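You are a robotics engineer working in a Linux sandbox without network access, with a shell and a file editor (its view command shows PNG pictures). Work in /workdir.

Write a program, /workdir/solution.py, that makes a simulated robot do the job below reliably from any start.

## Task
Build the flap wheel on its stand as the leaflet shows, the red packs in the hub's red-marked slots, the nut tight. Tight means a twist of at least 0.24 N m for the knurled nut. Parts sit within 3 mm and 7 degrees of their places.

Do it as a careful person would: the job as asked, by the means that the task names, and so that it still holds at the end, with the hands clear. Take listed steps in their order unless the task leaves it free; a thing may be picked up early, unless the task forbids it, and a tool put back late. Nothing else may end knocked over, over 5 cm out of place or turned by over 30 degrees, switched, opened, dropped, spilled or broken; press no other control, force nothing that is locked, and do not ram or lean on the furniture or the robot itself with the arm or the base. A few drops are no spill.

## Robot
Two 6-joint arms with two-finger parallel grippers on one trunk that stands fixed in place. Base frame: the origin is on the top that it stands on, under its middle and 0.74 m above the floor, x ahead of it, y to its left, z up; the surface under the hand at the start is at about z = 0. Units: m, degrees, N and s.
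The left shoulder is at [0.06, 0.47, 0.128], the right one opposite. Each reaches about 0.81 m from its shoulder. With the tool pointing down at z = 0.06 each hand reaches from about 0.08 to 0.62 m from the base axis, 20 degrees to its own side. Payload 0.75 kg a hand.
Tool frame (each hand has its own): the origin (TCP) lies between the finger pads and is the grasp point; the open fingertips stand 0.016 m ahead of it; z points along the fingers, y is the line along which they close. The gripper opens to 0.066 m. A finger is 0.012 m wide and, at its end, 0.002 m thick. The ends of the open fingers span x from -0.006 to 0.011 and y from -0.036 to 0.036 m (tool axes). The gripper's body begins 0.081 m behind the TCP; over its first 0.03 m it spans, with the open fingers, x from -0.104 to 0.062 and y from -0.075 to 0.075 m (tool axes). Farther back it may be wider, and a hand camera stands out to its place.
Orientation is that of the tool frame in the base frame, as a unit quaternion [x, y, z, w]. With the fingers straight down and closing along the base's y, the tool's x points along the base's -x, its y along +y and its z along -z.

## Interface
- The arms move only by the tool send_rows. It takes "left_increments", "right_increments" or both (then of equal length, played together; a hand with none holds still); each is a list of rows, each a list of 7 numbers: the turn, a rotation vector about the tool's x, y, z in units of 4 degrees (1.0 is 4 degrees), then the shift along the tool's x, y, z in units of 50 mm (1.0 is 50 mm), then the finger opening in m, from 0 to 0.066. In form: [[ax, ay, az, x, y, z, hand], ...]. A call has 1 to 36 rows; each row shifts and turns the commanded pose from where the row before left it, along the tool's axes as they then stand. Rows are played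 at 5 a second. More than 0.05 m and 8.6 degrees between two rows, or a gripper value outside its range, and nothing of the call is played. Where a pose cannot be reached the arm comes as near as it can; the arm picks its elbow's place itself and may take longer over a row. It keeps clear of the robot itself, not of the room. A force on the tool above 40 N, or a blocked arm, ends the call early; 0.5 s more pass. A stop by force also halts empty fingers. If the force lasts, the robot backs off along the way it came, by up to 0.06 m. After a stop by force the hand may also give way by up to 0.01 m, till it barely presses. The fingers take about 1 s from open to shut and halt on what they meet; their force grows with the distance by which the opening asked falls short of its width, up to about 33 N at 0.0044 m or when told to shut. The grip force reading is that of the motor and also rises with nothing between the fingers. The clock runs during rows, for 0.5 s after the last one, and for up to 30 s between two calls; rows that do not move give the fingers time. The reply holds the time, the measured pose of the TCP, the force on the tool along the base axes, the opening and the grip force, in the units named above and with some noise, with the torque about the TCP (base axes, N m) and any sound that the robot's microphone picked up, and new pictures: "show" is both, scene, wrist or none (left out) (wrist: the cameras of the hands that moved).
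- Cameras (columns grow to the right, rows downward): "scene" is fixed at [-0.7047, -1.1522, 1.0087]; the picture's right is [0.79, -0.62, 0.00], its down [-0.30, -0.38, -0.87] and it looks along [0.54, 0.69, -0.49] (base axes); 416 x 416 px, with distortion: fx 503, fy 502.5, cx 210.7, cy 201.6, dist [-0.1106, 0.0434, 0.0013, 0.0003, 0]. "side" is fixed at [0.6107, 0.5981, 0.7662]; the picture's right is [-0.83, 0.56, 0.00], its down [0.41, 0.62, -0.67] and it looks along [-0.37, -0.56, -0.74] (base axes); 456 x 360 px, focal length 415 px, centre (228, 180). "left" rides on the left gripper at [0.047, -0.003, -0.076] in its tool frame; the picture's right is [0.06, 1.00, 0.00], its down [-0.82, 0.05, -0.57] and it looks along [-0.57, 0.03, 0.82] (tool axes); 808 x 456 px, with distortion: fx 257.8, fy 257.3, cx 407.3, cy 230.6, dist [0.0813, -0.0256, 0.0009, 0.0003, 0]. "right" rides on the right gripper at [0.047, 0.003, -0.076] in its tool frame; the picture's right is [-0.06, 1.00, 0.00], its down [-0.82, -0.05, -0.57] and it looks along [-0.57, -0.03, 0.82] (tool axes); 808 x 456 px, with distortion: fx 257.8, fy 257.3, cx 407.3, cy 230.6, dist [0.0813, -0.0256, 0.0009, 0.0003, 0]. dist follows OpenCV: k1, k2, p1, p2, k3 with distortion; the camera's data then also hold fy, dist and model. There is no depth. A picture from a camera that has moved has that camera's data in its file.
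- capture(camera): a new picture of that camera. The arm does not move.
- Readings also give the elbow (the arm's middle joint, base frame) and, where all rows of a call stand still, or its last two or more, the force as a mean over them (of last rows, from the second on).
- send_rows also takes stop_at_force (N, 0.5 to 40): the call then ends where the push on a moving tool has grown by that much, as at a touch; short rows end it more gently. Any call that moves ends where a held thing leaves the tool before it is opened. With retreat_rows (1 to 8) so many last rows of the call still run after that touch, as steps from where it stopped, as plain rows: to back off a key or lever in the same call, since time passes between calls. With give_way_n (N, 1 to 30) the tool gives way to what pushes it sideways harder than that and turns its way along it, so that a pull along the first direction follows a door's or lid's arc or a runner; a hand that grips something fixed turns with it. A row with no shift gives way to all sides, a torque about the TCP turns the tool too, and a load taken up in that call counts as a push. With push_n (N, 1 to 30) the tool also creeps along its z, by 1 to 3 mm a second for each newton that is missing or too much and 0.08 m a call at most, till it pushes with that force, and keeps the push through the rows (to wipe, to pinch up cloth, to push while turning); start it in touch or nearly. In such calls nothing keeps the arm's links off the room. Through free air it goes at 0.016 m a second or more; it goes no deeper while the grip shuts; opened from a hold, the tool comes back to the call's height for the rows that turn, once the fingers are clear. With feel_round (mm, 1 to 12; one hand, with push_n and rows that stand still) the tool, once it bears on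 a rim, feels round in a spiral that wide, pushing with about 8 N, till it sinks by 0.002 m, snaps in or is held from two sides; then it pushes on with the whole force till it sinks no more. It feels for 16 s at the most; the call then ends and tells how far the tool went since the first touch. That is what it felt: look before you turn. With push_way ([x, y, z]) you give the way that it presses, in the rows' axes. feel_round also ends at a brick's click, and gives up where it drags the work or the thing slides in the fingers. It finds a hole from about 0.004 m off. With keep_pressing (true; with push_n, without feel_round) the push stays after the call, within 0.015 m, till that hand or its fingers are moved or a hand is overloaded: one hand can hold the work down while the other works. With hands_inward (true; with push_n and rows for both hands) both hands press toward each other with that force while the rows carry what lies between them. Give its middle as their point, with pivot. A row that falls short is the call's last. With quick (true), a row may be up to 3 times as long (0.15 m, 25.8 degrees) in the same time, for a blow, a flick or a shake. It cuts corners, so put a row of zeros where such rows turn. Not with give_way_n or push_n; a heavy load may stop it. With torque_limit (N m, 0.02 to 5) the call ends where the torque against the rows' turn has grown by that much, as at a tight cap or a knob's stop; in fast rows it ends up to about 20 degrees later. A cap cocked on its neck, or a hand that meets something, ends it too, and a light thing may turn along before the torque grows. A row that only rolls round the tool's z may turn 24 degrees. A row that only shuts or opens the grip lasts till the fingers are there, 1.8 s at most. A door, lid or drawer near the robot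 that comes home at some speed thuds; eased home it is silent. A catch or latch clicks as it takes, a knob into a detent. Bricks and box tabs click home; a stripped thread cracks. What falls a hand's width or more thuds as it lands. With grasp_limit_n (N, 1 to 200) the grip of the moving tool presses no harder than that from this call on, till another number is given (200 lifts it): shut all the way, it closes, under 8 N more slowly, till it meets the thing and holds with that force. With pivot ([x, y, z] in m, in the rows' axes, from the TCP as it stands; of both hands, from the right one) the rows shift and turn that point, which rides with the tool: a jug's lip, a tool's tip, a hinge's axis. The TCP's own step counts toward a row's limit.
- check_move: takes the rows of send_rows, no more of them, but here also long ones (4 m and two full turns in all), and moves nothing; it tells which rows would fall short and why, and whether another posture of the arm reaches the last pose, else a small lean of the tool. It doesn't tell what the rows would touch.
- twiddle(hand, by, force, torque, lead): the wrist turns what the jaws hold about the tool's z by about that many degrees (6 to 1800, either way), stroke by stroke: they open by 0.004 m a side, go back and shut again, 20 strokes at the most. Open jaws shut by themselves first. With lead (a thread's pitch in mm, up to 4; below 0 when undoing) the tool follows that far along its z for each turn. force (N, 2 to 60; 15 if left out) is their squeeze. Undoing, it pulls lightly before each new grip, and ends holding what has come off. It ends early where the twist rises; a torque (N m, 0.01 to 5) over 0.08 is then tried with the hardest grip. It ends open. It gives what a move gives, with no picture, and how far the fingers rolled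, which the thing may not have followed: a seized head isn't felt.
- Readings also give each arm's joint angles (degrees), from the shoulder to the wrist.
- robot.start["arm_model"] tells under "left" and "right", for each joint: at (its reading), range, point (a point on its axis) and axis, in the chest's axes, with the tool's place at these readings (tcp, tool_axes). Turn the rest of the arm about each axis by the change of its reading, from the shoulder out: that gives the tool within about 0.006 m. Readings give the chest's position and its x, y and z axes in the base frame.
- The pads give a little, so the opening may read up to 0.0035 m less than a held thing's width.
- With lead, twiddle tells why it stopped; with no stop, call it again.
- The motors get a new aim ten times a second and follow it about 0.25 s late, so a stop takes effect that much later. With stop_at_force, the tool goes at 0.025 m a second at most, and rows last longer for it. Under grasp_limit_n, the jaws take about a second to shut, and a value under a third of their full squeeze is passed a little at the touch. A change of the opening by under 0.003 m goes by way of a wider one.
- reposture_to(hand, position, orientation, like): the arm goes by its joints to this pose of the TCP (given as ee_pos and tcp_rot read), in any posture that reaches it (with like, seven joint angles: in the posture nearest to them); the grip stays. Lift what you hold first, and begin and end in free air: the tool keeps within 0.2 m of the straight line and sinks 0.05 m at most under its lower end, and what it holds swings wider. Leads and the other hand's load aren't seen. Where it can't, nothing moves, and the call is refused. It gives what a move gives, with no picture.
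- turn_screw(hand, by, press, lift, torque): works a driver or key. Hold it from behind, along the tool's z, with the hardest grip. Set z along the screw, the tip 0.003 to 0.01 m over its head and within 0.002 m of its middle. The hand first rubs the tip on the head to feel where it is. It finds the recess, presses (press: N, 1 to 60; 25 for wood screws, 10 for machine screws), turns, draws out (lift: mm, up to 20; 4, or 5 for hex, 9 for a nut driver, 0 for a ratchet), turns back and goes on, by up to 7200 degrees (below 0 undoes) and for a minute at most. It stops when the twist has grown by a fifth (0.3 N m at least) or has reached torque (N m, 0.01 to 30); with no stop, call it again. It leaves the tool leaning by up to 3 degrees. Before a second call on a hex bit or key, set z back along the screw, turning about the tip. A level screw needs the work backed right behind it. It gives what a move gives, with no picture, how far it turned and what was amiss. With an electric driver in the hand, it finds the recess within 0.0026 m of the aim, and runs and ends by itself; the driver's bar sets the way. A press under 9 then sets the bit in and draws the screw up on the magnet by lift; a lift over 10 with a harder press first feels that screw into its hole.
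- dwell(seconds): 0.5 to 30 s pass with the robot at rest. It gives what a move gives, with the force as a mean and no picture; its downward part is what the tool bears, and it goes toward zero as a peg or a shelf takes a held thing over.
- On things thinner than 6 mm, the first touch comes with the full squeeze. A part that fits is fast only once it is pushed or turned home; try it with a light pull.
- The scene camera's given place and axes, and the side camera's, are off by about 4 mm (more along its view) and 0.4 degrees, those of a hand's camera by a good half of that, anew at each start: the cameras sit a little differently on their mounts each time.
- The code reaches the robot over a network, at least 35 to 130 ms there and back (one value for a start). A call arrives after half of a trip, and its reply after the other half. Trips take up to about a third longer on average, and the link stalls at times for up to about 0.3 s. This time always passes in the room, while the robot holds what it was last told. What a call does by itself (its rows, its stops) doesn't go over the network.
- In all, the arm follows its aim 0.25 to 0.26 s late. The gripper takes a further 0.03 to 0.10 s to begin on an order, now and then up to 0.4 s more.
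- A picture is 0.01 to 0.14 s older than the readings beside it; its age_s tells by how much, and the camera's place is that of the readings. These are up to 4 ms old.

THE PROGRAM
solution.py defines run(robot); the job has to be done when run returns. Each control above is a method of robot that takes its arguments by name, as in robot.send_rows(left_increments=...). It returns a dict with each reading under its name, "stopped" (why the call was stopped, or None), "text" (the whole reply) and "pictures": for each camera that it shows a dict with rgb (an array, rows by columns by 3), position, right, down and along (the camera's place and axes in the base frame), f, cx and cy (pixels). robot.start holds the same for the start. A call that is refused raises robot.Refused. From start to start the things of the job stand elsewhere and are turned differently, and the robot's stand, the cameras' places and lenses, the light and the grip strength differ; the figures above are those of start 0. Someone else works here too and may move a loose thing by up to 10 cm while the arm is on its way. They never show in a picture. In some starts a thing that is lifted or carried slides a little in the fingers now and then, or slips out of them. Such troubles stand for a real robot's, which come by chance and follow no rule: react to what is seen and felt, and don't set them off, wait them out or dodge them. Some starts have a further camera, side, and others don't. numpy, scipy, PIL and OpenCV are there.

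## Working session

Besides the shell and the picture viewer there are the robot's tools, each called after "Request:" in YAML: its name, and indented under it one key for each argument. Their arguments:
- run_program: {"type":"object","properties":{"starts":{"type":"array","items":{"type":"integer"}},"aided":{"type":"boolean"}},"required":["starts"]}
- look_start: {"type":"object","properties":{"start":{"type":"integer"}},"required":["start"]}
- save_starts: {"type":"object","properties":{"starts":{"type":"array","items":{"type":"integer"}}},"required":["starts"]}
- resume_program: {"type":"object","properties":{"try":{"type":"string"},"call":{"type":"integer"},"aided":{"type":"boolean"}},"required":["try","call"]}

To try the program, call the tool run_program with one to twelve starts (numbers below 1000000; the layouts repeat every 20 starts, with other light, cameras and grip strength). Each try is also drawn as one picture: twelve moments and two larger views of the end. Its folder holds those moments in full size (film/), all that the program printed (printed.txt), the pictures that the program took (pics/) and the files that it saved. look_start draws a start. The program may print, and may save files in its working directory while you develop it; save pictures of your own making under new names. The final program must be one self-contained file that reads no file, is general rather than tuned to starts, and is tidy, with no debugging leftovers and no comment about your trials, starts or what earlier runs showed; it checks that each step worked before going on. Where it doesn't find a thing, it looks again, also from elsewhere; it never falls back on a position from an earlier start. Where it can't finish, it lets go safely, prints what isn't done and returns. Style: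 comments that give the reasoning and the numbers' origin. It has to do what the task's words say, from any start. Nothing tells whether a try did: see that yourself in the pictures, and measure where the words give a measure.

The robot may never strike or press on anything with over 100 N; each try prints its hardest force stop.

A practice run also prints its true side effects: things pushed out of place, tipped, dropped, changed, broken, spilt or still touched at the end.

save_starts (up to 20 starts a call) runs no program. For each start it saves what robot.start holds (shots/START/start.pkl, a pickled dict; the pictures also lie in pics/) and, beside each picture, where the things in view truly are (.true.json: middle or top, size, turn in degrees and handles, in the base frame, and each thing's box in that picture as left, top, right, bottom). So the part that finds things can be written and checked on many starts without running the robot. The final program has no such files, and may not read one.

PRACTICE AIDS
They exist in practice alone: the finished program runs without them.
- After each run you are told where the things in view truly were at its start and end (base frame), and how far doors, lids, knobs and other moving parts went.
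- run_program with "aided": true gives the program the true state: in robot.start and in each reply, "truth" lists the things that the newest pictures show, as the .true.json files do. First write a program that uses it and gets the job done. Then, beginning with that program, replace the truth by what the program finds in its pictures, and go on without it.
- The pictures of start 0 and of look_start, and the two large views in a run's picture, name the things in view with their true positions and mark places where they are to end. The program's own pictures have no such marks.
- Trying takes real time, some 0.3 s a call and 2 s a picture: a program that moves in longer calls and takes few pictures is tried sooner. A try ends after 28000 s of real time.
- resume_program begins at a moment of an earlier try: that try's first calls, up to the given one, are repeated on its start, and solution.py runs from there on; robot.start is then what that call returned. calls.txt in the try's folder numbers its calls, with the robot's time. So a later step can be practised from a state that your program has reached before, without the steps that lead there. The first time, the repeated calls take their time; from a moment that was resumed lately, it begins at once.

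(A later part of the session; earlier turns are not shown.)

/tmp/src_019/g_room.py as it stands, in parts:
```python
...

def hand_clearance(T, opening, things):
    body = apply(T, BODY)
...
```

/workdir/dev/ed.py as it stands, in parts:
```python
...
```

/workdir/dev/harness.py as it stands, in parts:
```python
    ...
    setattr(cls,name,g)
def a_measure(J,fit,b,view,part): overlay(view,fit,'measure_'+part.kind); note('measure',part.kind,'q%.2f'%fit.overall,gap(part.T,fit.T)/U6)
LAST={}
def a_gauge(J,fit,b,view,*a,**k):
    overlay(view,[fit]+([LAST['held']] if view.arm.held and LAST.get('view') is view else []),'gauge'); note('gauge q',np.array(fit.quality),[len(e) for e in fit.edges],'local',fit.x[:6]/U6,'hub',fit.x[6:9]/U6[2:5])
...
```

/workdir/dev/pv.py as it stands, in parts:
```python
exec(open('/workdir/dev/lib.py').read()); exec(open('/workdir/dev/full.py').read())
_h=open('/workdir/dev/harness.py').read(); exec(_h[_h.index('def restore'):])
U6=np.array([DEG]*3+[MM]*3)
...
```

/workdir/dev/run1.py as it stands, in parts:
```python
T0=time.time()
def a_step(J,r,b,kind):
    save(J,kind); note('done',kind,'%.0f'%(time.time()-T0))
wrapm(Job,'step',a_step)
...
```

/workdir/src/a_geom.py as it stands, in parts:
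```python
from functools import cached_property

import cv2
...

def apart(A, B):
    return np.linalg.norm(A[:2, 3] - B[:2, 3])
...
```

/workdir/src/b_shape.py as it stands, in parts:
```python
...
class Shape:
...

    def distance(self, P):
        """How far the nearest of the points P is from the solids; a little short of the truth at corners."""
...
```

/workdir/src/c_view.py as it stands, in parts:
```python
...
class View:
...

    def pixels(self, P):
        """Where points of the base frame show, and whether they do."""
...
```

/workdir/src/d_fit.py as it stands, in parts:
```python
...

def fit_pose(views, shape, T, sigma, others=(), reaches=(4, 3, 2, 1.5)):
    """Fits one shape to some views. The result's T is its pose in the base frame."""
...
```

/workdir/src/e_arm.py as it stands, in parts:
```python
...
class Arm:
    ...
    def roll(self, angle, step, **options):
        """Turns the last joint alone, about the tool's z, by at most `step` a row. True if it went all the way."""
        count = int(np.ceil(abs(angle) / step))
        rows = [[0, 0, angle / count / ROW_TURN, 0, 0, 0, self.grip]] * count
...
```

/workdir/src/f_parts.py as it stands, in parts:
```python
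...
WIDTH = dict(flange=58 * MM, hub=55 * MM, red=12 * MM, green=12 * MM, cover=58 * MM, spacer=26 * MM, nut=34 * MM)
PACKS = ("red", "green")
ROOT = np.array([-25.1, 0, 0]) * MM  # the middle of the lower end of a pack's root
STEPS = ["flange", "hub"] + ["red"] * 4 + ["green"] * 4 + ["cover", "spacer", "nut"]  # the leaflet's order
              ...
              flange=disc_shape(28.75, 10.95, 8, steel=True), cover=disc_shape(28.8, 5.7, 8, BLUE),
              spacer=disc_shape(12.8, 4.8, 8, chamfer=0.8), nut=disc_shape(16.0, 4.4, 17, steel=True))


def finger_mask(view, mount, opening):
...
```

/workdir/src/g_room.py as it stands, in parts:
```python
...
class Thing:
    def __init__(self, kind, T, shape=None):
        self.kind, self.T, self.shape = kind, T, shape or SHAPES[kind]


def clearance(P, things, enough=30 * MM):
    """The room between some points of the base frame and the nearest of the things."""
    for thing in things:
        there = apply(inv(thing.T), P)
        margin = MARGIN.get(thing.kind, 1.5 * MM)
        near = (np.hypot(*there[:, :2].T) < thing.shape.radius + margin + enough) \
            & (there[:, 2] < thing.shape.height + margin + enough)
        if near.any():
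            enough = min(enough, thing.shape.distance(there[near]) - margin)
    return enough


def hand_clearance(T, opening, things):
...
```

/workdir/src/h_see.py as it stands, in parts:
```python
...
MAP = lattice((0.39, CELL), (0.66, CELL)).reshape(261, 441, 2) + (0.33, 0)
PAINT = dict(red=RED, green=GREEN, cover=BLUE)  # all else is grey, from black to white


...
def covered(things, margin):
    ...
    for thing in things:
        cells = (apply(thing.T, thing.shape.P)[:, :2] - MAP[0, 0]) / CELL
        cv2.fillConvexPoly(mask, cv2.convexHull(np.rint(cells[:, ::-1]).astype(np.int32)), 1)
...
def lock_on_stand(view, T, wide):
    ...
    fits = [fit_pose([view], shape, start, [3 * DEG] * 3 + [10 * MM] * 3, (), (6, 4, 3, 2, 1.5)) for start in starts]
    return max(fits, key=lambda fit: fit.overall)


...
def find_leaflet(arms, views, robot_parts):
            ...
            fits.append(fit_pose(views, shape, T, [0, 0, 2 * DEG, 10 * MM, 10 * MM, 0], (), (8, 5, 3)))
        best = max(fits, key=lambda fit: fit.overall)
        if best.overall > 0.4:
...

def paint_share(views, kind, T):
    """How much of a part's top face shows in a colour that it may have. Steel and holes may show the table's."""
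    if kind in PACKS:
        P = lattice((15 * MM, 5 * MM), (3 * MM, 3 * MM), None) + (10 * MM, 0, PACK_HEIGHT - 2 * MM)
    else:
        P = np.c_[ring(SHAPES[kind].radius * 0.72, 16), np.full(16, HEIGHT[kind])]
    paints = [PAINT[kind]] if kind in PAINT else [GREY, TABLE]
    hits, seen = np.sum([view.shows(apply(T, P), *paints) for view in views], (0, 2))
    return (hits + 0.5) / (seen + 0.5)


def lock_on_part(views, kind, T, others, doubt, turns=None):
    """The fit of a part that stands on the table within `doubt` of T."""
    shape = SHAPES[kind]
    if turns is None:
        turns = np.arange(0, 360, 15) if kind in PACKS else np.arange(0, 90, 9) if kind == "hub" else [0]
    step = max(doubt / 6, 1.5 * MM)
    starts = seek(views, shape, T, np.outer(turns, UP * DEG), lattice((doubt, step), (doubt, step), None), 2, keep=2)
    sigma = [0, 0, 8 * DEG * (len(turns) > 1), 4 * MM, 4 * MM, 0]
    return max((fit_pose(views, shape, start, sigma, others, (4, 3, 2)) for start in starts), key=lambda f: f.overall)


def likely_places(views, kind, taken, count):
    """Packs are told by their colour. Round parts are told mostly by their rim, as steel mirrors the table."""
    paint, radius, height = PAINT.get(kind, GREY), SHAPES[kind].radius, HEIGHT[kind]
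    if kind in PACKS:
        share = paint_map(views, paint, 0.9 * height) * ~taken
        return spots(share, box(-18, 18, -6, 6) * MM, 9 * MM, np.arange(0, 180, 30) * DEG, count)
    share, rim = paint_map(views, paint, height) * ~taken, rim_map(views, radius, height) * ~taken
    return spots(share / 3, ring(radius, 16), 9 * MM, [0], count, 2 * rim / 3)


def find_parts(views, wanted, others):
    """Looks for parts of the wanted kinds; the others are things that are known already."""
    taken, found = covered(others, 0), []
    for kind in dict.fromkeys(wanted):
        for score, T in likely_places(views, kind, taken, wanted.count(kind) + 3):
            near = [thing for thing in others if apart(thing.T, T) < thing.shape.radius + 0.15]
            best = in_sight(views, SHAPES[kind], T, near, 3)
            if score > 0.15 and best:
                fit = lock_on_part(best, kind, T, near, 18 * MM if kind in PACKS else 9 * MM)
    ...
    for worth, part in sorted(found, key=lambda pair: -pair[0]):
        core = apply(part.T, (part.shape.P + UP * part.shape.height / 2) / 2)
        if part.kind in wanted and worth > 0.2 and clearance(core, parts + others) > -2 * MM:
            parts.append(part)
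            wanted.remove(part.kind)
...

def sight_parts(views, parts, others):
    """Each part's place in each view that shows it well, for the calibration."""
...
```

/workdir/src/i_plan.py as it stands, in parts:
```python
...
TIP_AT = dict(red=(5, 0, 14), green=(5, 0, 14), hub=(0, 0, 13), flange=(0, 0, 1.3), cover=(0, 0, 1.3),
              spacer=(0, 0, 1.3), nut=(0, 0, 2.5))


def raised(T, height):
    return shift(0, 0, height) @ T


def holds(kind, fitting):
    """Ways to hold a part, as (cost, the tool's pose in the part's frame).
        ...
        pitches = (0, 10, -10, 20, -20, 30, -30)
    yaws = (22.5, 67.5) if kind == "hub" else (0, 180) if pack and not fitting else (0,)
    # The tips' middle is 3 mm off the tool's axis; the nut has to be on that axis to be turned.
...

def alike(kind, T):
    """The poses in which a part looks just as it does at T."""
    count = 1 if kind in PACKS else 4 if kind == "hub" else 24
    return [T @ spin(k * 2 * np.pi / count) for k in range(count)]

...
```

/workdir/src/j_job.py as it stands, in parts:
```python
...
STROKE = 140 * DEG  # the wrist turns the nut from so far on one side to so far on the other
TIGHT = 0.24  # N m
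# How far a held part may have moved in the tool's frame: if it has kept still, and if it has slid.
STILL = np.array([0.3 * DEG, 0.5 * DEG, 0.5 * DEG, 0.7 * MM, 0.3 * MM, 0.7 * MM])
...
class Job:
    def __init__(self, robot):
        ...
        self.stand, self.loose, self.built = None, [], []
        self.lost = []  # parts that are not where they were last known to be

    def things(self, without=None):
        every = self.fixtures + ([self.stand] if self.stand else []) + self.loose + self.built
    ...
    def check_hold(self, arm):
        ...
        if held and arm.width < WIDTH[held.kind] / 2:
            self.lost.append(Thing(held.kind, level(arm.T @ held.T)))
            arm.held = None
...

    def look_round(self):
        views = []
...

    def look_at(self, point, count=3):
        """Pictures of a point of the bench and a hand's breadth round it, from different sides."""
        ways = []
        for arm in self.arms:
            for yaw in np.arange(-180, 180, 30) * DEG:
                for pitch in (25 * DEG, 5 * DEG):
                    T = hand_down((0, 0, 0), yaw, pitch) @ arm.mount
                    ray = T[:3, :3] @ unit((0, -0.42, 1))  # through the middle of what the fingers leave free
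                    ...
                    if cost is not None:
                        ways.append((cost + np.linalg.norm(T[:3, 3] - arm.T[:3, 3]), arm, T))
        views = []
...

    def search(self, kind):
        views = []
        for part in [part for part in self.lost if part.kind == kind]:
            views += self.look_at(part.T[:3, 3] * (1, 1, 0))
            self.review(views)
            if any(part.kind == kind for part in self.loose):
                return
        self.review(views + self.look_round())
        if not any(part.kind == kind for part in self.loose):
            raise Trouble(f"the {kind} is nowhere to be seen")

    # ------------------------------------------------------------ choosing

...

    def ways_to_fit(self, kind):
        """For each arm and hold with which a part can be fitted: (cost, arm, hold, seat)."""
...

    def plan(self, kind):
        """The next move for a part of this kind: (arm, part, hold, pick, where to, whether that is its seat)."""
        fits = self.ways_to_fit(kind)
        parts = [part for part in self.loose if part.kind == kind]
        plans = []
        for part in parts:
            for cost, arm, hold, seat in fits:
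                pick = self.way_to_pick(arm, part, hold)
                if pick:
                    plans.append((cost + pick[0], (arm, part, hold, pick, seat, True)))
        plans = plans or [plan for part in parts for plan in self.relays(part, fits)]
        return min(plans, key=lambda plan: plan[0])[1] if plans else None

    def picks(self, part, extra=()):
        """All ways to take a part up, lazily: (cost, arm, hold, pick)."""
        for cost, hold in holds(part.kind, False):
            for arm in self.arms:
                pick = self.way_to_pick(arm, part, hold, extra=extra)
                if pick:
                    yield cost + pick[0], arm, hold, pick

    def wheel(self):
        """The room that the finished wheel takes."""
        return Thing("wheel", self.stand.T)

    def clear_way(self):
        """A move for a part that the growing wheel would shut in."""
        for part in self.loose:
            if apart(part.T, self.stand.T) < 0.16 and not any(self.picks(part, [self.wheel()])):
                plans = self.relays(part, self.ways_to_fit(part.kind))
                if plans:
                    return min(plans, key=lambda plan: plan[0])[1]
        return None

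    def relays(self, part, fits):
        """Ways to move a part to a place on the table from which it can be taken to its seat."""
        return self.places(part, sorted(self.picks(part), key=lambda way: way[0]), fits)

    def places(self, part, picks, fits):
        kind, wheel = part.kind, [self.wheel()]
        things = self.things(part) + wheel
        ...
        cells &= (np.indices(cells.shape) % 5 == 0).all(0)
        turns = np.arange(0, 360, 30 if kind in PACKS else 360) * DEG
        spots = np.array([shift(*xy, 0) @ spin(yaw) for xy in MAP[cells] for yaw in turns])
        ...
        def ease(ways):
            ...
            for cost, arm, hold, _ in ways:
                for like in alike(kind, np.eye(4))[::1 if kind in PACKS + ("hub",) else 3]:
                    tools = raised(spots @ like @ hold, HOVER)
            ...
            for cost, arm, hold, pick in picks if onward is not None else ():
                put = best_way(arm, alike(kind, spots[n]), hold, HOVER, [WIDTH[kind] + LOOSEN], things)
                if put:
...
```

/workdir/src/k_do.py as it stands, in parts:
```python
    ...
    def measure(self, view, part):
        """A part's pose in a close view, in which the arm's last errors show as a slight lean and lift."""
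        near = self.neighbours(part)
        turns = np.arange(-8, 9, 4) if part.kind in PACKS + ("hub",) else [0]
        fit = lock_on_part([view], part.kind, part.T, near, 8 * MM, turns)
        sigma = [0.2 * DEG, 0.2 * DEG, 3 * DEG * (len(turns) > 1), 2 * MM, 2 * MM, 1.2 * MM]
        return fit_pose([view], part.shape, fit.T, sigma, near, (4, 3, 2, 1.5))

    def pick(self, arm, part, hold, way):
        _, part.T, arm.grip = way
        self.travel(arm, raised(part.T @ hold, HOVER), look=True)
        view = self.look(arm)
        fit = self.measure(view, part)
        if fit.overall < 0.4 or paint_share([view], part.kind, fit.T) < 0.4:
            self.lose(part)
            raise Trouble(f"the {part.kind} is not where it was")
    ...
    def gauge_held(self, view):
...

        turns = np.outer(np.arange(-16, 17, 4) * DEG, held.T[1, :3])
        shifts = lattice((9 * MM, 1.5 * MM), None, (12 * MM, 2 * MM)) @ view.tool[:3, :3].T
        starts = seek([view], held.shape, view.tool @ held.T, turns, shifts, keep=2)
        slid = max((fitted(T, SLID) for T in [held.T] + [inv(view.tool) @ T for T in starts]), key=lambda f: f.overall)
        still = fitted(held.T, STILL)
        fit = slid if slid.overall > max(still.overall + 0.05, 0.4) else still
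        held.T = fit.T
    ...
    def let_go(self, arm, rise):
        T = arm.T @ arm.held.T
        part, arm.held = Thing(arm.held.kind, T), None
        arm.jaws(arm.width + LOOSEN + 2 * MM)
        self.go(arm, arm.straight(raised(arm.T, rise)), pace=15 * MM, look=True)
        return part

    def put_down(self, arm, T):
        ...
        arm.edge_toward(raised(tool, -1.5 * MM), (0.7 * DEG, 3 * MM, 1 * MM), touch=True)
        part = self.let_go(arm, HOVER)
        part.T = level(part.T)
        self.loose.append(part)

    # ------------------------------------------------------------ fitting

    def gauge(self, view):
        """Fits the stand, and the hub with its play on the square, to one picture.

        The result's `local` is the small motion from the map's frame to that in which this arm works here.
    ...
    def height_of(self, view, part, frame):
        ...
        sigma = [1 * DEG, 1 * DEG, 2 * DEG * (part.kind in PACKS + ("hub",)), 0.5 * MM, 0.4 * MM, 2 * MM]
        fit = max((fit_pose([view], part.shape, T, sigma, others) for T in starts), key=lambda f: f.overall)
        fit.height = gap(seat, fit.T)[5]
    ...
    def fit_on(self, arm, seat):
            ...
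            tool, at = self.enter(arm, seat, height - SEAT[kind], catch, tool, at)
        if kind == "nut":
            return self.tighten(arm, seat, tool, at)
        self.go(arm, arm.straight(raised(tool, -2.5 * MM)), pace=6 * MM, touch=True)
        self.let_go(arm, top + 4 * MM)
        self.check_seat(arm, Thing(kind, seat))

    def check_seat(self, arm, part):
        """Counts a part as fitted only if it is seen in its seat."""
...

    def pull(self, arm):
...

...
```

```bash
cd /workdir && cat > /tmp/e2.py <<'EOF'
exec(open('/workdir/dev/ed.py').read())
sub('k_do.py','''        """A part's pose in a close view, in which the arm's last errors show as a slight lean and lift."""
        near = self.neighbours(part)
        turns = np.arange(-8, 9, 4) if part.kind in PACKS + ("hub",) else [0]
        fit = lock_on_part([view], part.kind, part.T, near, 8 * MM, turns)
        sigma = [0.2 * DEG, 0.2 * DEG, 3 * DEG * (len(turns) > 1), 2 * MM, 2 * MM, 1.2 * MM]
        return fit_pose([view], part.shape, fit.T, sigma, near, (4, 3, 2, 1.5))
''','''        """A part's pose in a close view, in which the arm's last errors show as a slight lean and lift.

        None if it is gone, or fits plainly better a little way off: then someone has moved it.
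        """
        near = self.neighbours(part)
        turns = np.arange(-8, 9, 4) if part.kind in PACKS + ("hub",) else [0]
        here = lock_on_part([view], part.kind, part.T, near, 8 * MM, turns)
        wide = lock_on_part([view], part.kind, part.T, near, 24 * MM)
        if wide.overall > here.overall + 0.12 and vacant(Thing(part.kind, wide.T), near):
            return None
        sigma = [0.2 * DEG, 0.2 * DEG, 3 * DEG * (len(turns) > 1), 2 * MM, 2 * MM, 1.2 * MM]
        fit = fit_pose([view], part.shape, here.T, sigma, near, (4, 3, 2, 1.5))
        return fit if fit.overall * paint_share([view], part.kind, fit.T) > 0.25 else None
''')
sub('k_do.py','''        view = self.look(arm)
        fit = self.measure(view, part)
        if fit.overall < 0.4 or paint_share([view], part.kind, fit.T) < 0.4:
''','''        fit = self.measure(self.look(arm), part)
        if not fit:
''')
sub('h_see.py','''        core = apply(part.T, (part.shape.P + UP * part.shape.height / 2) / 2)
        if part.kind in wanted and worth > 0.2 and clearance(core, parts + others) > -2 * MM:
''','''        if part.kind in wanted and worth > 0.2 and vacant(part, parts + others):
''')
sub('g_room.py','''def hand_clearance(''','''def vacant(part, things):
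    """Whether the core of a part lies outside all of these things."""
    return clearance(apply(part.T, (part.shape.P + UP * part.shape.height / 2) / 2), things) > -2 * MM


def hand_clearance(''')
sub('k_do.py','''        turns = np.outer(np.arange(-16, 17, 4) * DEG, held.T[1, :3])
''','''        small = held.shape.radius < 20 * MM  # its tilt does not show at all, nor has its weight a lever to tilt it
        turns = np.outer([0] if small else np.arange(-16, 17, 4) * DEG, held.T[1, :3])
        doubt = np.repeat([0.35 if small else 1, 1], 3)
''')
sub('k_do.py','''        slid = max((fitted(T, SLID) for T in [held.T] + [inv(view.tool) @ T for T in starts]), key=lambda f: f.overall)
        still = fitted(held.T, STILL)
''','''        slid = best_of(fitted(T, SLID * doubt) for T in [held.T] + [inv(view.tool) @ T for T in starts])
        still = fitted(held.T, STILL * doubt)
''')
sub('d_fit.py','''def fit_pose(''','''def best_of(fits):
    return max(fits, key=lambda fit: fit.overall)


def fit_pose(''')
sub('h_see.py','''    return max(fits, key=lambda fit: fit.overall)
''','''    return best_of(fits)
''')
sub('h_see.py','''best = max(fits, key=lambda fit: fit.overall)''','''best = best_of(fits)''')
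sub('h_see.py','''    return max((fit_pose(views, shape, start, sigma, others, (4, 3, 2)) for start in starts), key=lambda f: f.overall)''','''    return best_of(fit_pose(views, shape, start, sigma, others, (4, 3, 2)) for start in starts)''')
sub('k_do.py','''max((fit_pose([view], part.shape, T, sigma, others) for T in starts), key=lambda f: f.overall)''','''best_of(fit_pose([view], part.shape, T, sigma, others) for T in starts)''')

s=open('/workdir/src/k_do.py').read()
a=s.index('''        if kind == "nut":
            return self.tighten'''); b=s.index('    def pull(self')
s=s[:a]+'''        if kind == "nut":  # a first turn under a light push catches the thread
            arm.edge_toward(raised(tool, THREAD - 3 * MM), (0.8 * DEG, 0.5 * MM, 1.5 * MM), at, touch=True)
            self.stroke(arm)
        else:
            self.go(arm, arm.straight(raised(tool, -2.5 * MM)), pace=6 * MM, touch=True)
        self.let_go(arm, top + 4 * MM)
        self.lost.append(Thing(kind, seat))
        if not self.find_on_wheel([self.look(arm)], self.lost[-1], [seat]):
            raise Trouble(f"the {kind} is not in its seat")

    def find_on_wheel(self, views, part, seats):
        """Looks for a lost part in and over some seats. It counts as fitted only once it is seen in one."""
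        found = []
        for view in views:
            gauged = self.gauge(view)
            frame = gauged.hub if part.kind in PACKS else gauged.local
            found += [(self.height_of(view, Thing(part.kind, seat), frame), frame, seat) for seat in seats]
        fit, frame, seat = max(found, key=lambda way: way[0].overall)
        if fit.overall < 0.35:
            return False
        self.lost.remove(part)
        part.T = inv(frame) @ fit.T
        seated = fit.height < 3.2 * MM + THREAD * (part.kind == "nut")
        if seated:
            part.T = level(part.T, SEAT["hub"]) if part.kind == "hub" else seat
        (self.built if seated else self.loose).append(part)
        return seated

    # ------------------------------------------------------------ tightening

    def stroke(self, arm):
        """Turns the nut clockwise as far as the wrist goes. True if it has come to be tight."""
        return not arm.roll(min(STROKE - arm.wrist_turn, 2 * STROKE), 8 * DEG, torque_limit=0.25) and self.pull(arm)

    def tighten(self):
        """Runs the nut down in strokes of the wrist, and pulls it tight."""
        nut = self.built[-1]
        _, arm, hold, seat = self.ways_to_fit("nut", nut)[0]
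        arm.grip, tight = WIDTH["nut"] + 16 * MM, False
        over = raised(seat @ hold, 25 * MM)
        if np.linalg.norm(gap(arm.T, over)[3:]) > 20 * MM:
            self.travel(arm, over, look=True)
        middle = apply(self.gauge(self.look(arm)).local @ seat, UP * (3 * MM + TIP))
        for count in range(12):  # 8 mm at a pitch of 1.25 mm are 8 strokes
            arm.roll(-STROKE - arm.wrist_turn, 23 * DEG)
            tool = hand_down(middle, heading(arm.T @ DOWN))
            if not count:
                self.go(arm, arm.straight(tool), pace=8 * MM)
            arm.settle(tool, (1 * DEG, 1 * MM, 2 * MM), tries=4)
            arm.jaws(0)
            held = arm.width > WIDTH["nut"] - 5 * MM
            tight = held and self.stroke(arm)
            arm.jaws(WIDTH["nut"] + 16 * MM)
            if tight or not held:
                break
        self.go(arm, arm.straight(raised(arm.T, 25 * MM)), pace=15 * MM, look=True)
        view = self.look(arm)
        fit = self.height_of(view, nut, self.gauge(view).local)
        self.tight = tight and fit.height < 3.2 * MM
        if not self.tight:
            self.lost.append(self.built.pop())
            raise Trouble("the nut is not down and tight")

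'''+s[b:]
a=s.index('    def step(self'); b=s.index('            plan = kind in PACKS')
s=s[:a]+'''    def step(self):
        """Does the leaflet's next step."""
        count = len(self.built)
        if count == len(STEPS):
            return self.tighten()
        kind = STEPS[count]
        for _ in range(8):
            if not any(part.kind == kind for part in self.loose):
                self.search(kind)
            if len(self.built) > count:
                return
'''+s[b:]
s=s.replace('''            if not arm.held and arm.grip < arm.width:''','''            if not arm.held and not arm.grip:''')
s=s.replace('while len(self.built) < len(STEPS):','while not self.tight:').replace('self.step(STEPS[len(self.built)])','self.step()')
s=s.replace('except Trouble as trouble:','except (Trouble, self.robot.Refused) as trouble:')
s=s.replace('''        T = arm.T @ arm.held.T
        part, arm.held = Thing(arm.held.kind, T), None
        arm.jaws(arm.width + LOOSEN + 2 * MM)
        self.go(arm, arm.straight(raised(arm.T, rise)), pace=15 * MM, look=True)
        return part
''','''        """Opens the jaws and lifts the hand. Till it has been seen again, the part counts as lost."""
        part, arm.held = Thing(arm.held.kind, arm.T @ arm.held.T), None
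        self.lost.append(part)
        arm.jaws(arm.width + LOOSEN + 2 * MM)
        self.go(arm, arm.straight(raised(arm.T, rise)), pace=15 * MM, look=True)
        return part
''')
s=s.replace('''        part.T = level(part.T)
        self.loose.append(part)
''','''        part.T = level(part.T)
        fit = self.measure(self.look(arm), part)
        if not fit:
            raise Trouble(f"the {part.kind} does not stand where it was put")
        part.T = level(fit.T)
        self.lost.remove(part)
        self.loose.append(part)
''')
s=s.replace('''        self.let_go(arm, top + 4 * MM)
        self.lost.append(Thing(kind, seat))
        if not self.find_on_wheel([self.look(arm)], self.lost[-1], [seat]):
''','''        part = self.let_go(arm, top + 4 * MM)
        if not self.find_on_wheel([self.look(arm)], part, [seat]):
''')
open('/workdir/src/k_do.py','w').write(s)
sub('j_job.py','''TIGHT = 0.24  # N m
''','''THREAD = 8 * MM  # the nut takes the thread so high over its seat
TIGHT = 0.24  # N m
''')
sub('j_job.py','''        self.lost = []  # parts that are not where they were last known to be
''','''        self.lost = []  # parts that are not where they were last known to be
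        self.tight = False
''')
sub('j_job.py','''    def ways_to_fit(self, kind):''','''    def ways_to_fit(self, kind, without=None):''')
sub('j_job.py','''        ways = []
        for arm in self.arms:
            for cost, hold in holds(kind, True):
                way = best_way(arm, self.seats(kind), raised(hold, 2 * MM), rise, [WIDTH[kind] + LOOSEN], self.things())
''','''        ways, things = [], self.things(without)
        for arm in self.arms:
            for cost, hold in holds(kind, True):
                way = best_way(arm, self.seats(kind), raised(hold, 2 * MM), rise, [WIDTH[kind] + LOOSEN], things)
''')
sub('j_job.py','''        fits = self.ways_to_fit(kind)
        parts = [part for part in self.loose if part.kind == kind]
        plans = []
        for part in parts:
            for cost, arm, hold, seat in fits:
''','''        parts = [part for part in self.loose if part.kind == kind]
        perched = [part for part in parts if part.T[2, 3] > 20 * MM]  # stuck on the way to a seat
        parts = perched[:1] or parts
        fits = self.ways_to_fit(kind, *perched[:1])
        plans = []
        for part in parts:
            for cost, arm, hold, seat in fits:
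''')
sub('j_job.py','''ways.append((cost + np.linalg.norm(T[:3, 3] - arm.T[:3, 3]), arm, T))''','''ways.append((cost + arm.dazzled + np.linalg.norm(T[:3, 3] - arm.T[:3, 3]), arm, T))''')
sub('j_job.py','''            views += self.look_at(part.T[:3, 3] * (1, 1, 0))
            self.review(views)
            if any(part.kind == kind for part in self.loose):
                return
''','''            views += self.look_at(part.T[:3, 3] * (1, 1, 0))
            self.review(views)
            if part in self.lost and apart(part.T, self.stand.T) < 0.1:
                self.find_on_wheel(views, part, self.seats(kind)[:4 if kind in PACKS else 1])
            if part not in self.lost:
                return
''')
sub('j_job.py','''            self.lost.append(Thing(held.kind, level(arm.T @ held.T)))''','''            self.lost.append(Thing(held.kind, arm.T @ held.T))''')
h=open('/workdir/dev/harness.py').read()
h=h.replace("def a_measure(J,fit,b,view,part): overlay(view,fit,'measure_'+part.kind); note('measure',part.kind,'q%.2f'%fit.overall,gap(part.T,fit.T)/U6)",
"""def a_measure(J,fit,b,view,part):
    if fit: overlay(view,fit,'measure_'+part.kind); note('measure',part.kind,'q%.2f'%fit.overall,gap(part.T,fit.T)/U6)
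    else: note('measure',part.kind,'NONE')""")
h=h.replace("def a_step(J,r,b,kind):\n","def a_step(J,r,b):\n    kind=J.built[-1].kind\n")
open('/workdir/dev/harness.py','w').write(h)
EOF
python /tmp/e2.py && sed -n '/def fit_on/,$p' src/k_do.py
```

```text
    def fit_on(self, arm, seat):
        kind = arm.held.kind
        top = MOUTHS[kind][0][0] - SEAT[kind]
        self.travel(arm, raised(seat @ inv(arm.held.T), top + 14 * MM), look=True)
        tool, at = self.aim(arm, seat)
        for height, catch in MOUTHS[kind]:
            tool, at = self.enter(arm, seat, height - SEAT[kind], catch, tool, at)
        if kind == "nut":  # a first turn under a light push catches the thread
            arm.edge_toward(raised(tool, THREAD - 3 * MM), (0.8 * DEG, 0.5 * MM, 1.5 * MM), at, touch=True)
            self.stroke(arm)
        else:
            self.go(arm, arm.straight(raised(tool, -2.5 * MM)), pace=6 * MM, touch=True)
        part = self.let_go(arm, top + 4 * MM)
        if not self.find_on_wheel([self.look(arm)], part, [seat]):
            raise Trouble(f"the {kind} is not in its seat")

    def find_on_wheel(self, views, part, seats):
        """Looks for a lost part in and over some seats. It counts as fitted only once it is seen in one."""
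        found = []
        for view in views:
            gauged = self.gauge(view)
            frame = gauged.hub if part.kind in PACKS else gauged.local
            found += [(self.height_of(view, Thing(part.kind, seat), frame), frame, seat) for seat in seats]
        fit, frame, seat = max(found, key=lambda way: way[0].overall)
        if fit.overall < 0.35:
            return False
        self.lost.remove(part)
        part.T = inv(frame) @ fit.T
        seated = fit.height < 3.2 * MM + THREAD * (part.kind == "nut")
        if seated:
            part.T = level(part.T, SEAT["hub"]) if part.kind == "hub" else seat
        (self.built if seated else self.loose).append(part)
        return seated

    # ------------------------------------------------------------ tightening

    def stroke(self, arm):
        """Turns the nut clockwise as far as the wrist goes. True if it has come to be tight."""
        return not arm.roll(min(STROKE - arm.wrist_turn, 2 * STROKE), 8 * DEG, torque_limit=0.25) and self.pull(arm)

    def tighten(self):
        """Runs the nut down in strokes of the wrist, and pulls it tight."""
        nut = self.built[-1]
        _, arm, hold, seat = self.ways_to_fit("nut", nut)[0]
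        arm.grip, tight = WIDTH["nut"] + 16 * MM, False
        over = raised(seat @ hold, 25 * MM)
        if np.linalg.norm(gap(arm.T, over)[3:]) > 20 * MM:
            self.travel(arm, over, look=True)
        middle = apply(self.gauge(self.look(arm)).local @ seat, UP * (3 * MM + TIP))
        for count in range(12):  # 8 mm at a pitch of 1.25 mm are 8 strokes
            arm.roll(-STROKE - arm.wrist_turn, 23 * DEG)
            tool = hand_down(middle, heading(arm.T @ DOWN))
            if not count:
                self.go(arm, arm.straight(tool), pace=8 * MM)
            arm.settle(tool, (1 * DEG, 1 * MM, 2 * MM), tries=4)
            arm.jaws(0)
            held = arm.width > WIDTH["nut"] - 5 * MM
            tight = held and self.stroke(arm)
            arm.jaws(WIDTH["nut"] + 16 * MM)
            if tight or not held:
                break
        self.go(arm, arm.straight(raised(arm.T, 25 * MM)), pace=15 * MM, look=True)
        view = self.look(arm)
        fit = self.height_of(view, nut, self.gauge(view).local)
        self.tight = tight and fit.height < 3.2 * MM
        if not self.tight:
            self.lost.append(self.built.pop())
            raise Trouble("the nut is not down and tight")

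    def pull(self, arm):
        """Turns on in small steps. True once the twist is well over what is asked."""
        for _ in range(6):
            arm.roll(3 * DEG, 1 * DEG)
            twist = arm.reply[arm.hand + "_ft_torque"][2]
            if twist > TIGHT + 0.2:
                break
        return twist > TIGHT + 0.1  # the joint's friction is up to 0.1 N m of the reading

    # ------------------------------------------------------------ the whole job

    def step(self):
        """Does the leaflet's next step."""
        count = len(self.built)
        if count == len(STEPS):
            return self.tighten()
        kind = STEPS[count]
        for _ in range(8):
            if not any(part.kind == kind for part in self.loose):
                self.search(kind)
            if len(self.built) > count:
                return
            plan = kind in PACKS and self.clear_way() or self.plan(kind)
            if not plan:
                break
            arm, part, hold, way, T, final = plan
            self.pick(arm, part, hold, way)
            if final:
                return self.fit_on(arm, T)
            self.put_down(arm, T)
        raise Trouble(f"no hand can take the {kind}")

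    def recover(self):
        """After a trouble: frees the hands, and puts down what they still hold."""
        for arm in self.arms:
            if not arm.held and not arm.grip:
                arm.jaws(arm.width + 2 * LOOSEN)
            if arm.T[2, 3] < 0.17:
                arm.follow(arm.straight(lifted(arm, arm.T, 0.17)), pace=15 * MM)
            if arm.held:
                self.set_aside(arm)

    def set_aside(self, arm):
        part = Thing(arm.held.kind, arm.T @ arm.held.T)
        plans = self.places(part, [(0, arm, inv(arm.held.T), None)], self.ways_to_fit(part.kind))
        self.put_down(arm, min(plans, key=lambda plan: plan[0])[1][4])

    def work(self):
        self.survey()
        troubles = 0
        while not self.tight:
            try:
                self.recover() if troubles else None
                self.step()
                troubles = 0
            except (Trouble, self.robot.Refused) as trouble:
                print("Trouble:", trouble)
                troubles += 1
                if troubles > 5:
                    break
        for arm in self.arms:
            self.park(arm)
```

```bash
cd /workdir && cat > /tmp/e3.py <<'EOF'
exec(open('/workdir/dev/ed.py').read())
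sub('a_geom.py','from functools import cached_property\n','from copy import copy\nfrom functools import cached_property\n')
sub('b_shape.py','''    def distance(self, P):''','''    def moved(self, T):
        """The same shape, with its frame at T."""
        new, R = Shape(self.spacing), T[:3, :3]
        new.rows = np.c_[apply(T, self.P), self.along @ R.T, self.face @ R.T, self.other @ R.T, self.inward @ R.T,
                         self.cue, self.smooth]
        new.solids = [(A @ R.T, b + A @ R.T @ T[:3, 3]) for A, b in self.solids]
        return new.done()

    def distance(self, P):''')
sub('c_view.py','''    def pixels(self, P):''','''    def without(self, clouds):
        """The same view, less the pixels that these clouds of points cover."""
        mask, view = self.blocked.astype(np.uint8), copy(self)
        for P in (apply(self.back, P) for P in clouds):
            if len(P) and P[:, 2].min() > 0.02:
                cv2.fillConvexPoly(mask, cv2.convexHull(np.rint(self.project(P)).astype(np.int32)), 1)
        view.blocked = mask > 0
        return view

    def pixels(self, P):''')
sub('f_parts.py','''PACKS = ("red", "green")
''','''ALIKE = dict(hub=4, flange=24, cover=24, spacer=24, nut=24)  # poses in a full turn that look the same
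PACKS = ("red", "green")
FALLEN = ("fallen red", "fallen green")
HEIGHT.update(dict.fromkeys(FALLEN, 15 * MM))
WIDTH.update(dict.fromkeys(FALLEN, 56 * MM))
# A fallen pack lies on its clamp and the end of its flaps. In its frame, y runs from the root to the flaps.
ON_SIDE = pose(turn((3.55 * DEG, 0, 0)) @ np.roll(np.eye(3), 1, 0), (-PACK_HEIGHT / 2, 0, 5.7 * MM))
''')
sub('f_parts.py','''nut=disc_shape(16.0, 4.4, 17, steel=True))
''','''nut=disc_shape(16.0, 4.4, 17, steel=True))
SHAPES.update({fallen: SHAPES[kind].moved(ON_SIDE) for kind, fallen in zip(PACKS, FALLEN)})
''')
sub('g_room.py','''        self.kind, self.T, self.shape = kind, T, shape or SHAPES[kind]
''','''        self.kind, self.T, self.shape = kind, T, shape or SHAPES[kind]
        self.name = kind.split()[-1]  # the same whether it stands or has fallen
        self.sought = False

    @property
    def points(self):
        return apply(self.T, self.shape.P)


def at_rest(part):
    """How a part stands or lies once it has been let go on the table."""
    if part.kind in FALLEN and abs(part.T[2, 0]) > 0.7:
        return Thing(part.name, level(part.T @ ON_SIDE))
    return Thing(part.kind, level(part.T))
''')
sub('h_see.py','''PAINT = dict(red=RED, green=GREEN, cover=BLUE)  # all else is grey, from black to white
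''','''PAINT = dict(zip(PACKS + FALLEN, (RED, GREEN) * 2), cover=BLUE)  # all else is grey, from black to white
''')
sub('h_see.py','(apply(thing.T, thing.shape.P)[:, :2] - MAP[0, 0])','(thing.points[:, :2] - MAP[0, 0])')
s=open('/workdir/src/h_see.py').read()
a=s.index('def paint_share('); b=s.index('def sight_parts(')
s=s[:a]+'''def paint_share(views, kind, T):
    """How much of a part's top face shows in a colour that it may have. Steel and holes may show the table's."""
    if kind in PACKS:
        P = lattice((15 * MM, 5 * MM), (3 * MM, 3 * MM), None) + (10 * MM, 0, PACK_HEIGHT - 2 * MM)
    elif kind in FALLEN:
        P = lattice((12 * MM, 6 * MM), (12 * MM, 6 * MM), None) + (0, 10 * MM, 12 * MM)
    else:
        P = np.c_[ring(SHAPES[kind].radius * 0.72, 16), np.full(16, HEIGHT[kind])]
    paints = [PAINT[kind]] if kind in PAINT else [GREY, TABLE]
    hits, seen = np.sum([view.shows(apply(T, P), *paints) for view in views], (0, 2))
    return (hits + 0.5) / (seen + 0.5)


def lock_on_part(views, kind, T, others, doubt, turns=None):
    """The fit of a part that rests level within `doubt` of T."""
    shape = SHAPES[kind]
    if turns is None:
        turns = {1: np.arange(0, 360, 15), 4: np.arange(0, 90, 9), 24: [0]}[ALIKE.get(kind, 1)]
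    step = max(doubt / 6, 1.5 * MM)
    starts = seek(views, shape, T, np.outer(turns, UP * DEG), lattice((doubt, step), (doubt, step), None), 2, keep=2)
    sigma = [0, 0, 8 * DEG * (len(turns) > 1), 4 * MM, 4 * MM, 0]
    return best_of(fit_pose(views, shape, start, sigma, others, (4, 3, 2)) for start in starts)


def likely_places(views, kind, floor, area, count):
    """Packs are told by their colour. Round parts are told mostly by their rim, as steel mirrors the table."""
    paint, radius = PAINT.get(kind, GREY), SHAPES[kind].radius
    if kind in ALIKE:
        top = floor + HEIGHT[kind]
        share, rim = paint_map(views, paint, top) * area, rim_map(views, radius, top) * area
        return spots(share / 3, ring(radius, 16), 9 * MM, [0], count, 2 * rim / 3)
    flaps = box(-18, 18, -6, 6) if kind in PACKS else box(-17, 17, -17, 17)
    share = paint_map(views, paint, floor + HEIGHT[kind] - 3 * MM) * area
    return spots(share, flaps * MM, 9 * MM, np.arange(0, 180, 30) * DEG, count)


def candidates(views, kind, count, others, floor, area, aslant):
    """Parts of a kind that may rest at a height within an area of the map, as (worth, part)."""
    known = [thing.points for thing in others if thing.kind not in MARGIN]
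    rest = [view.without([P[P[:, 2] > floor + 5 * MM] for P in known]) for view in views]
    for score, T in likely_places(rest, kind, floor, area, count):
        T, near = raised(T, floor), [thing for thing in others if apart(thing.T, T) < thing.shape.radius + 0.15]
        best = in_sight(views, SHAPES[kind], T, near, 3)
        if score > 0.15 and best:
            fit = lock_on_part(best, kind, T, near, 9 * MM if kind in ALIKE else 18 * MM)
            if aslant and len(best) > 1:
                leaning = lean_fit(best, kind, fit.T, near)
                fit = leaning if leaning.overall > fit.overall + 0.08 else fit
            yield fit.overall * np.sqrt(score * paint_share(best, kind, fit.T)), Thing(kind, fit.T)


def lean_fit(views, kind, T, others):
    """The fit of a part that rests with one side on something."""
    starts = seek(views, SHAPES[kind], T, lattice((16 * DEG, 8 * DEG), (16 * DEG, 8 * DEG), None),
                  lattice((6 * MM, 3 * MM), (6 * MM, 3 * MM), (9 * MM, 3 * MM)), keep=2)
    sigma = [6 * DEG, 6 * DEG, 5 * DEG * (ALIKE.get(kind, 1) < 24), 3 * MM, 3 * MM, 3 * MM]
    return best_of(fit_pose(views, SHAPES[kind], start, sigma, others, (5, 3, 2)) for start in starts)


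def find_parts(views, wanted, others, ledges=None):
    """Looks for the wanted parts; the others are things that are known already.

    Ledges, as (height, area), are given where parts may have been dropped: those may also lie or lean.
    """
    floors, found = [(0.0, ~covered(others, 0))] + (ledges or []), []
    for name in dict.fromkeys(wanted):
        for kind in [name] + [kind for kind in FALLEN if ledges and kind.endswith(name)]:
            for floor, area in floors:
                found += candidates(views, kind, wanted.count(name) + 2, others, floor, area, bool(ledges))
    parts, wanted = [], list(wanted)
    for worth, part in sorted(found, key=lambda pair: -pair[0]):
        if part.name in wanted and worth > 0.2 and vacant(part, parts + others):
            parts.append(part)
            wanted.remove(part.name)
    return parts


'''+s[b:]
open('/workdir/src/h_see.py','w').write(s)
sub('i_plan.py','''def raised(T, height):
    return shift(0, 0, height) @ T


''','')
sub('a_geom.py','''def apart(A, B):''','''def raised(T, height):
    return shift(0, 0, height) @ T


def apart(A, B):''')
sub('i_plan.py','''              spacer=(0, 0, 1.3), nut=(0, 0, 2.5))
''','''              spacer=(0, 0, 1.3), nut=(0, 0, 2.5), **dict.fromkeys(FALLEN, (0, 0, 1.5)))
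''')
sub('i_plan.py','''(0, 180) if pack and not fitting else (0,)''','''(0,) if fitting or kind in ALIKE else (0, 180)''')
sub('i_plan.py','''def alike(kind, T):
    """The poses in which a part looks just as it does at T."""
    count = 1 if kind in PACKS else 4 if kind == "hub" else 24
''','''def tipping_holds():
    """Ways to hold a fallen pack by its ends, so aslant that a quarter turn of the hand stands it up.

    The pitches leave the hand's body 10 mm over the table before and after; the tips are on the upper half.
    """
    found = []
    for cost, pitch in ((0, 36), (0.5, 31), (1, -46), (1.5, -50)):
        hold = hand_down(np.array([6.5 * np.sign(pitch), 0, 5.5]) * MM, 0, pitch * DEG) @ shift(-3 * MM, 0, -TIP)
        found += [(cost, hold), (cost, spin(np.pi) @ hold)]
    return found


def stood_up(hold):
    """A tipping hold in the frame of the standing pack, which is the same either way up."""
    hold = inv(ON_SIDE) @ hold
    return hold if hold[2, 2] < 0 else pose(turn((np.pi, 0, 0)), UP * PACK_HEIGHT) @ hold


def alike(kind, T):
    """The poses in which a part looks just as it does at T."""
    count = ALIKE.get(kind, 1)
''')
sub('e_arm.py','count = int(np.ceil(abs(angle) / step))','count = int(abs(angle) / step) + 1')

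s=open('/workdir/src/j_job.py').read()
a=s.index('    def look_round(self):'); b=s.index('    def look_at(self')
s=s[:a]+'''    def look_round(self, again=0):
        """Pictures of the whole bench. Each time again, they are taken from a little higher and farther out."""
        views = []
        for arm in self.arms:
            arm.grip = OPEN
            self.park(self.arms[arm is self.arms[0]])
            self.park(arm)
            for position, yaw, pitch in SURVEY:
                position = np.add(position, np.multiply(again % 4, (-0.01, 0.025, 0.01))) * (1, arm.side, 1)
                goal = hand_down(position, (yaw + 12 * (again % 4)) * arm.side * DEG, pitch * DEG)
                if not again or arm.reaches(goal):
                    self.go(arm, arm.swing(arm.solve(goal)), look=True)
                    views.append(self.look(arm))
        return views

    def survey(self):
        views = []
        for arm in self.arms:
            view = View(arm, self.robot.start["pictures"][arm.hand])
            arm.mount = arm.first_mount = find_mount(view, arm.mount, arm.width)[0]
            views.append(self.look(arm))
        for arm in self.arms:
            self.go(arm, arm.swing(arm.solve(hand_down(np.multiply(PARK, (1, arm.side, 1))))))
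        for again in range(3):
            views += self.look_round(again)
            for arm in self.arms:
                arm.table_tint, arm.dazzled = table_tint([view for view in views if view.arm is arm])
            self.stand, sightings = find_stand(self.arms, views, self.fixtures)
            if self.stand:
                break
        else:
            raise Trouble("the stand is nowhere to be seen")
        self.fixtures += [find_leaflet(self.arms, views, self.fixtures)[0]] + find_bins(views)
        self.loose = find_parts(views, STEPS, self.things())
        calibrate(self.arms, views, sightings + sight_parts(views, self.loose, self.fixtures + [self.stand]))
        for kind in dict.fromkeys(STEPS):
            missing = STEPS.count(kind) - sum(part.kind == kind for part in self.loose)
            self.lost += [Thing(kind, self.stand.T) for _ in range(missing)]

    # ------------------------------------------------------------ looking again

    def review(self, views):
        """Looks in these views for the lost parts: on the table, on the stand's plate and on what is built."""
        ledges = [(PLATE_TOP, covered([self.stand], 0))]
        for top in {SEAT[part.kind] + HEIGHT[part.kind] for part in self.built[-2:]}:
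            ledges.append((top, covered(self.built, 0)))
        for part in find_parts(views, [part.name for part in self.lost], self.things(), ledges):
            self.lost.remove(min((p for p in self.lost if p.name == part.name), key=lambda p: apart(p.T, part.T)))
            self.loose.append(part)

'''+s[b:]
a=s.index('    def search(self'); b=s.index('    # ------------------------------------------------------------ choosing')
s=s[:a]+'''    def search(self):
        """Looks for each newly lost part round where it was; for one that the next step needs, everywhere."""
        stage = len(self.built)
        kind, again = STEPS[stage], self.troubles.count(stage)

        def needed():
            return len(self.built) == stage and not any(part.name == kind for part in self.loose)

        views = self.look_round(again) if again > 2 and self.lost else []
        for part in list(self.lost):
            if part in self.lost and (not part.sought or part.name == kind and needed()):
                part.sought = True
                close = self.look_at(part.T[:3, 3] * (1, 1, 0))
                if part.kind == kind and part.T[2, 3] > 20 * MM and apart(part.T, self.stand.T) < 0.08:
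                    self.find_on_wheel(close, part, self.seats(kind)[:4 if kind in PACKS else 1])
                views += close
                self.review(views)
        if needed():
            self.review(views + self.look_round(again + 1))
        if needed():
            raise Trouble(f"the {kind} is nowhere to be seen")

'''+s[b:]
a=s.index('    def plan(self'); b=s.index('    def places(self')
s=s[:a]+'''    def plan(self, kind):
        """The next move, as (arm, part, hold, pick, where to, whether that is its seat)."""
        plans = [plan for part in self.loose if self.in_the_way(part, kind) for plan in self.relays(part)]
        parts = [part for part in self.loose if part.name == kind]
        for part in parts if not plans else ():
            for cost, arm, hold, seat in self.ways_to_fit(kind, part) if part.kind == kind else ():
                pick = self.way_to_pick(arm, part, hold)
                if pick:  # a part that is stuck on the way to its seat comes first
                    plans.append((cost + pick[0] - part.T[2, 3] / MM, (arm, part, hold, pick, seat, True)))
        plans = plans or [plan for part in parts for plan in self.relays(part)]
        return min(plans, key=lambda plan: plan[0])[1] if plans else None

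    def in_the_way(self, part, kind):
        """Whether a part has fallen over, lies on the stand, or would be shut in by the growing wheel."""
        if part.kind in FALLEN or part.kind != kind and part.T[2, 3] > 4 * MM:
            return True
        return kind in PACKS and apart(part.T, self.stand.T) < 0.16 and part.T[2, 3] < 20 * MM \\
            and not any(self.picks(part, holds(part.kind, False), [self.wheel()]))

    def picks(self, part, some_holds, extra=()):
        """The ways to take a part up by one of these holds, lazily: (cost, arm, hold, pick)."""
        for cost, hold in some_holds:
            for arm in self.arms:
                pick = self.way_to_pick(arm, part, hold, extra=extra)
                if pick:
                    yield cost + pick[0], arm, hold, pick

    def wheel(self):
        """The room that the finished wheel takes."""
        return Thing("wheel", self.stand.T)

    def onward(self, part):
        """The holds by which a part will be taken from where it is put down."""
        if part.kind in FALLEN:
            return [(cost, arm, hold, None) for cost, hold in tipping_holds()[::4] for arm in self.arms]
        return self.ways_to_fit(part.kind, part)

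    def relays(self, part):
        """Ways to move a part to a place on the table from which it can be taken on."""
        plans = []
        if part.kind in FALLEN:
            upright = Thing(part.name, part.T)
            fits = self.ways_to_fit(part.name, part)
            for cost, arm, hold, pick in sorted(self.picks(part, tipping_holds()), key=lambda way: way[0])[:4]:
                for total, plan in self.places(upright, [(cost, arm, stood_up(hold), pick)], fits, WIDTH[part.kind]):
                    plans.append((total, (arm, part, hold, pick, plan[4] @ stood_up(hold) @ inv(hold), False)))
        return plans or self.places(part, sorted(self.picks(part, holds(part.kind, False)), key=lambda way: way[0]),
                                    self.onward(part), WIDTH[part.kind])

'''+s[b:]
s=s.replace('def places(self, part, picks, fits):\n','def places(self, part, picks, fits, width):\n        """Free spots that one of the picks can reach, and from which one of the fits can go on."""\n')
s=s.replace('np.arange(0, 360, 30 if kind in PACKS else 360) * DEG','np.arange(0, 360, 360 if kind in ALIKE else 30) * DEG')
s=s.replace('[::1 if kind in PACKS + ("hub",) else 3]','[::ALIKE.get(kind, 1) // 12 + 1]')
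s=s.replace('hold, HOVER, [WIDTH[kind] + LOOSEN], things)','hold, HOVER, [width + LOOSEN], things)')
s=s.replace('        self.tight = False\n','        self.tight = False\n        self.troubles = []  # for each, how many parts had been fitted\n')
open('/workdir/src/j_job.py','w').write(s)

s=open('/workdir/src/k_do.py').read()
s=s.replace('''np.arange(-8, 9, 4) if part.kind in PACKS + ("hub",) else [0]''','''np.arange(-8, 9, 4) if ALIKE.get(part.kind, 1) < 24 else [0]''')
s=s.replace('''        part = self.let_go(arm, HOVER)
        part.T = level(part.T)
''','''        self.let_go(arm, HOVER)
        part = self.lost[-1] = at_rest(self.lost[-1])
''')
s=s.replace('''        part = self.let_go(arm, top + 4 * MM)
        if not self.find_on_wheel([self.look(arm)], part, [seat]):''','''        self.let_go(arm, top + 4 * MM)
        if not self.find_on_wheel([self.look(arm)], self.lost[-1], [seat]):''')
s=s.replace('''        part, arm.held = Thing(arm.held.kind, arm.T @ arm.held.T), None
        self.lost.append(part)
''','''        self.lost.append(Thing(arm.held.kind, arm.T @ arm.held.T))
        arm.held = None
''').replace('''pace=15 * MM, look=True)
        return part
''','''pace=15 * MM, look=True)
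''')
s=s.replace('''level(part.T, SEAT["hub"]) if part.kind == "hub" else seat''','''seat @ spin(gap(seat, part.T)[2] * (part.kind == "hub"))  # the hub has play on the square''')
a=s.index('    def step(self')
s=s[:a]+'''    def step(self):
        """Does the leaflet's next step."""
        stage = len(self.built)
        if stage == len(STEPS):
            return self.tighten()
        for _ in range(10):
            self.search()
            if len(self.built) > stage:
                return None
            plan = self.plan(STEPS[stage])
            if not plan:
                break
            arm, part, hold, way, T, final = plan
            self.pick(arm, part, hold, way)
            if final:
                return self.fit_on(arm, T)
            self.put_down(arm, T)
        raise Trouble(f"no hand can take the {STEPS[stage]}")

    def recover(self):
        """After a trouble: frees the hands, and puts down what they still hold."""
        for arm in self.arms:
            if not arm.held and not arm.grip:
                arm.jaws(arm.width + 2 * LOOSEN)
            if arm.T[2, 3] < 0.17:
                self.go(arm, arm.straight(lifted(arm, arm.T, 0.17)), pace=15 * MM)
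            if arm.held:
                self.set_aside(arm)

    def set_aside(self, arm):
        part, grip = Thing(arm.held.kind, arm.T @ arm.held.T), [(0, arm, inv(arm.held.T), None)]
        plans = self.places(part, grip, self.onward(part), arm.width) or self.places(part, grip, grip, arm.width)
        if not plans:
            raise Trouble(f"there is no place to put the {part.kind} down")
        self.put_down(arm, min(plans, key=lambda plan: plan[0])[1][4])

    def work(self):
        self.survey()
        stage, troubled = 0, False
        while not self.tight and self.troubles.count(stage) < 8:
            stage = len(self.built)
            try:
                if troubled:
                    self.recover()
                self.step()
                troubled = False
            except (Trouble, self.robot.Refused) as trouble:
                print("Trouble:", trouble)
                self.troubles.append(stage)
                troubled = True
        for arm in self.arms:
            self.park(arm)
'''
open('/workdir/src/k_do.py','w').write(s)
EOF
python /tmp/e3.py && cat > /tmp/t.py <<'EOF'
exec(open('/workdir/dev/lib.py').read())
s=SHAPES['fallen red']; print(s.P.min(0)/MM,s.P.max(0)/MM,s.radius,s.height, s.distance(np.array([[0,0.01,0.007]])), s.distance(np.array([[0,0.01,0.03]])))
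for c,h in tipping_holds():
    u=stood_up(h)
    print(c,apply(h,TIP*UP)/MM,h[:3,2],'body %.1f fing %.1f'%(apply(h,BODY)[:,2].min()/MM,apply(h,fingers(.06))[:,2].min()/MM),'| up',apply(u,TIP*UP)/MM,u[:3,2],'body %.1f'%(apply(u,BODY)[:,2].min()/MM))
EOF
python /tmp/t.py
```

```text
[-17.5    -28.3251  -0.0081] [17.5    28.3078 14.8633] 0.0332755643579555 0.014863260050572511 -0.005322445178796106 0.01744583333643135
0 [8.9271 0.     3.7366] [-0.5878  0.     -0.809 ] body 19.9 fing 2.6 | up [-0.1216 -1.9596 26.4271] [-0.0501 -0.8075 -0.5878] body 22.8
0 [-8.9271  0.      3.7366] [ 0.5878 -0.     -0.809 ] body 19.9 fing 2.6 | up [-0.1216  1.9596 26.4271] [-0.0501  0.8075 -0.5878] body 22.8
0.5 [9.0715 0.     3.9549] [-0.515   0.     -0.8572] body 32.5 fing 2.9 | up [-0.1081 -1.7418 26.5715] [-0.0531 -0.8555 -0.515 ] body 13.9
0.5 [-9.0715  0.      3.9549] [ 0.515  -0.     -0.8572] body 32.5 fing 2.9 | up [-0.1081  1.7418 26.5715] [-0.0531  0.8555 -0.515 ] body 13.9
1 [-4.416  0.     7.658] [ 0.7193  0.     -0.6947] body 18.6 fing 1.2 | up [ 0.1212 -1.9543 21.916 ] [-0.043   0.6933 -0.7193] body 18.1
1 [ 4.416 -0.     7.658] [-0.7193  0.     -0.6947] body 18.6 fing 1.2 | up [ 0.1212  1.9543 21.916 ] [-0.043  -0.6933 -0.7193] body 18.1
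1.5 [-4.5716  0.      7.7981] [ 0.766   0.     -0.6428] body 11.5 fing 0.9 | up [ 0.1299 -2.0941 22.0716] [-0.0398  0.6416 -0.766 ] body 28.2
1.5 [ 4.5716 -0.      7.7981] [-0.766   0.     -0.6428] body 11.5 fing 0.9 | up [ 0.1299  2.0941 22.0716] [-0.0398 -0.6416 -0.766 ] body 28.2
```

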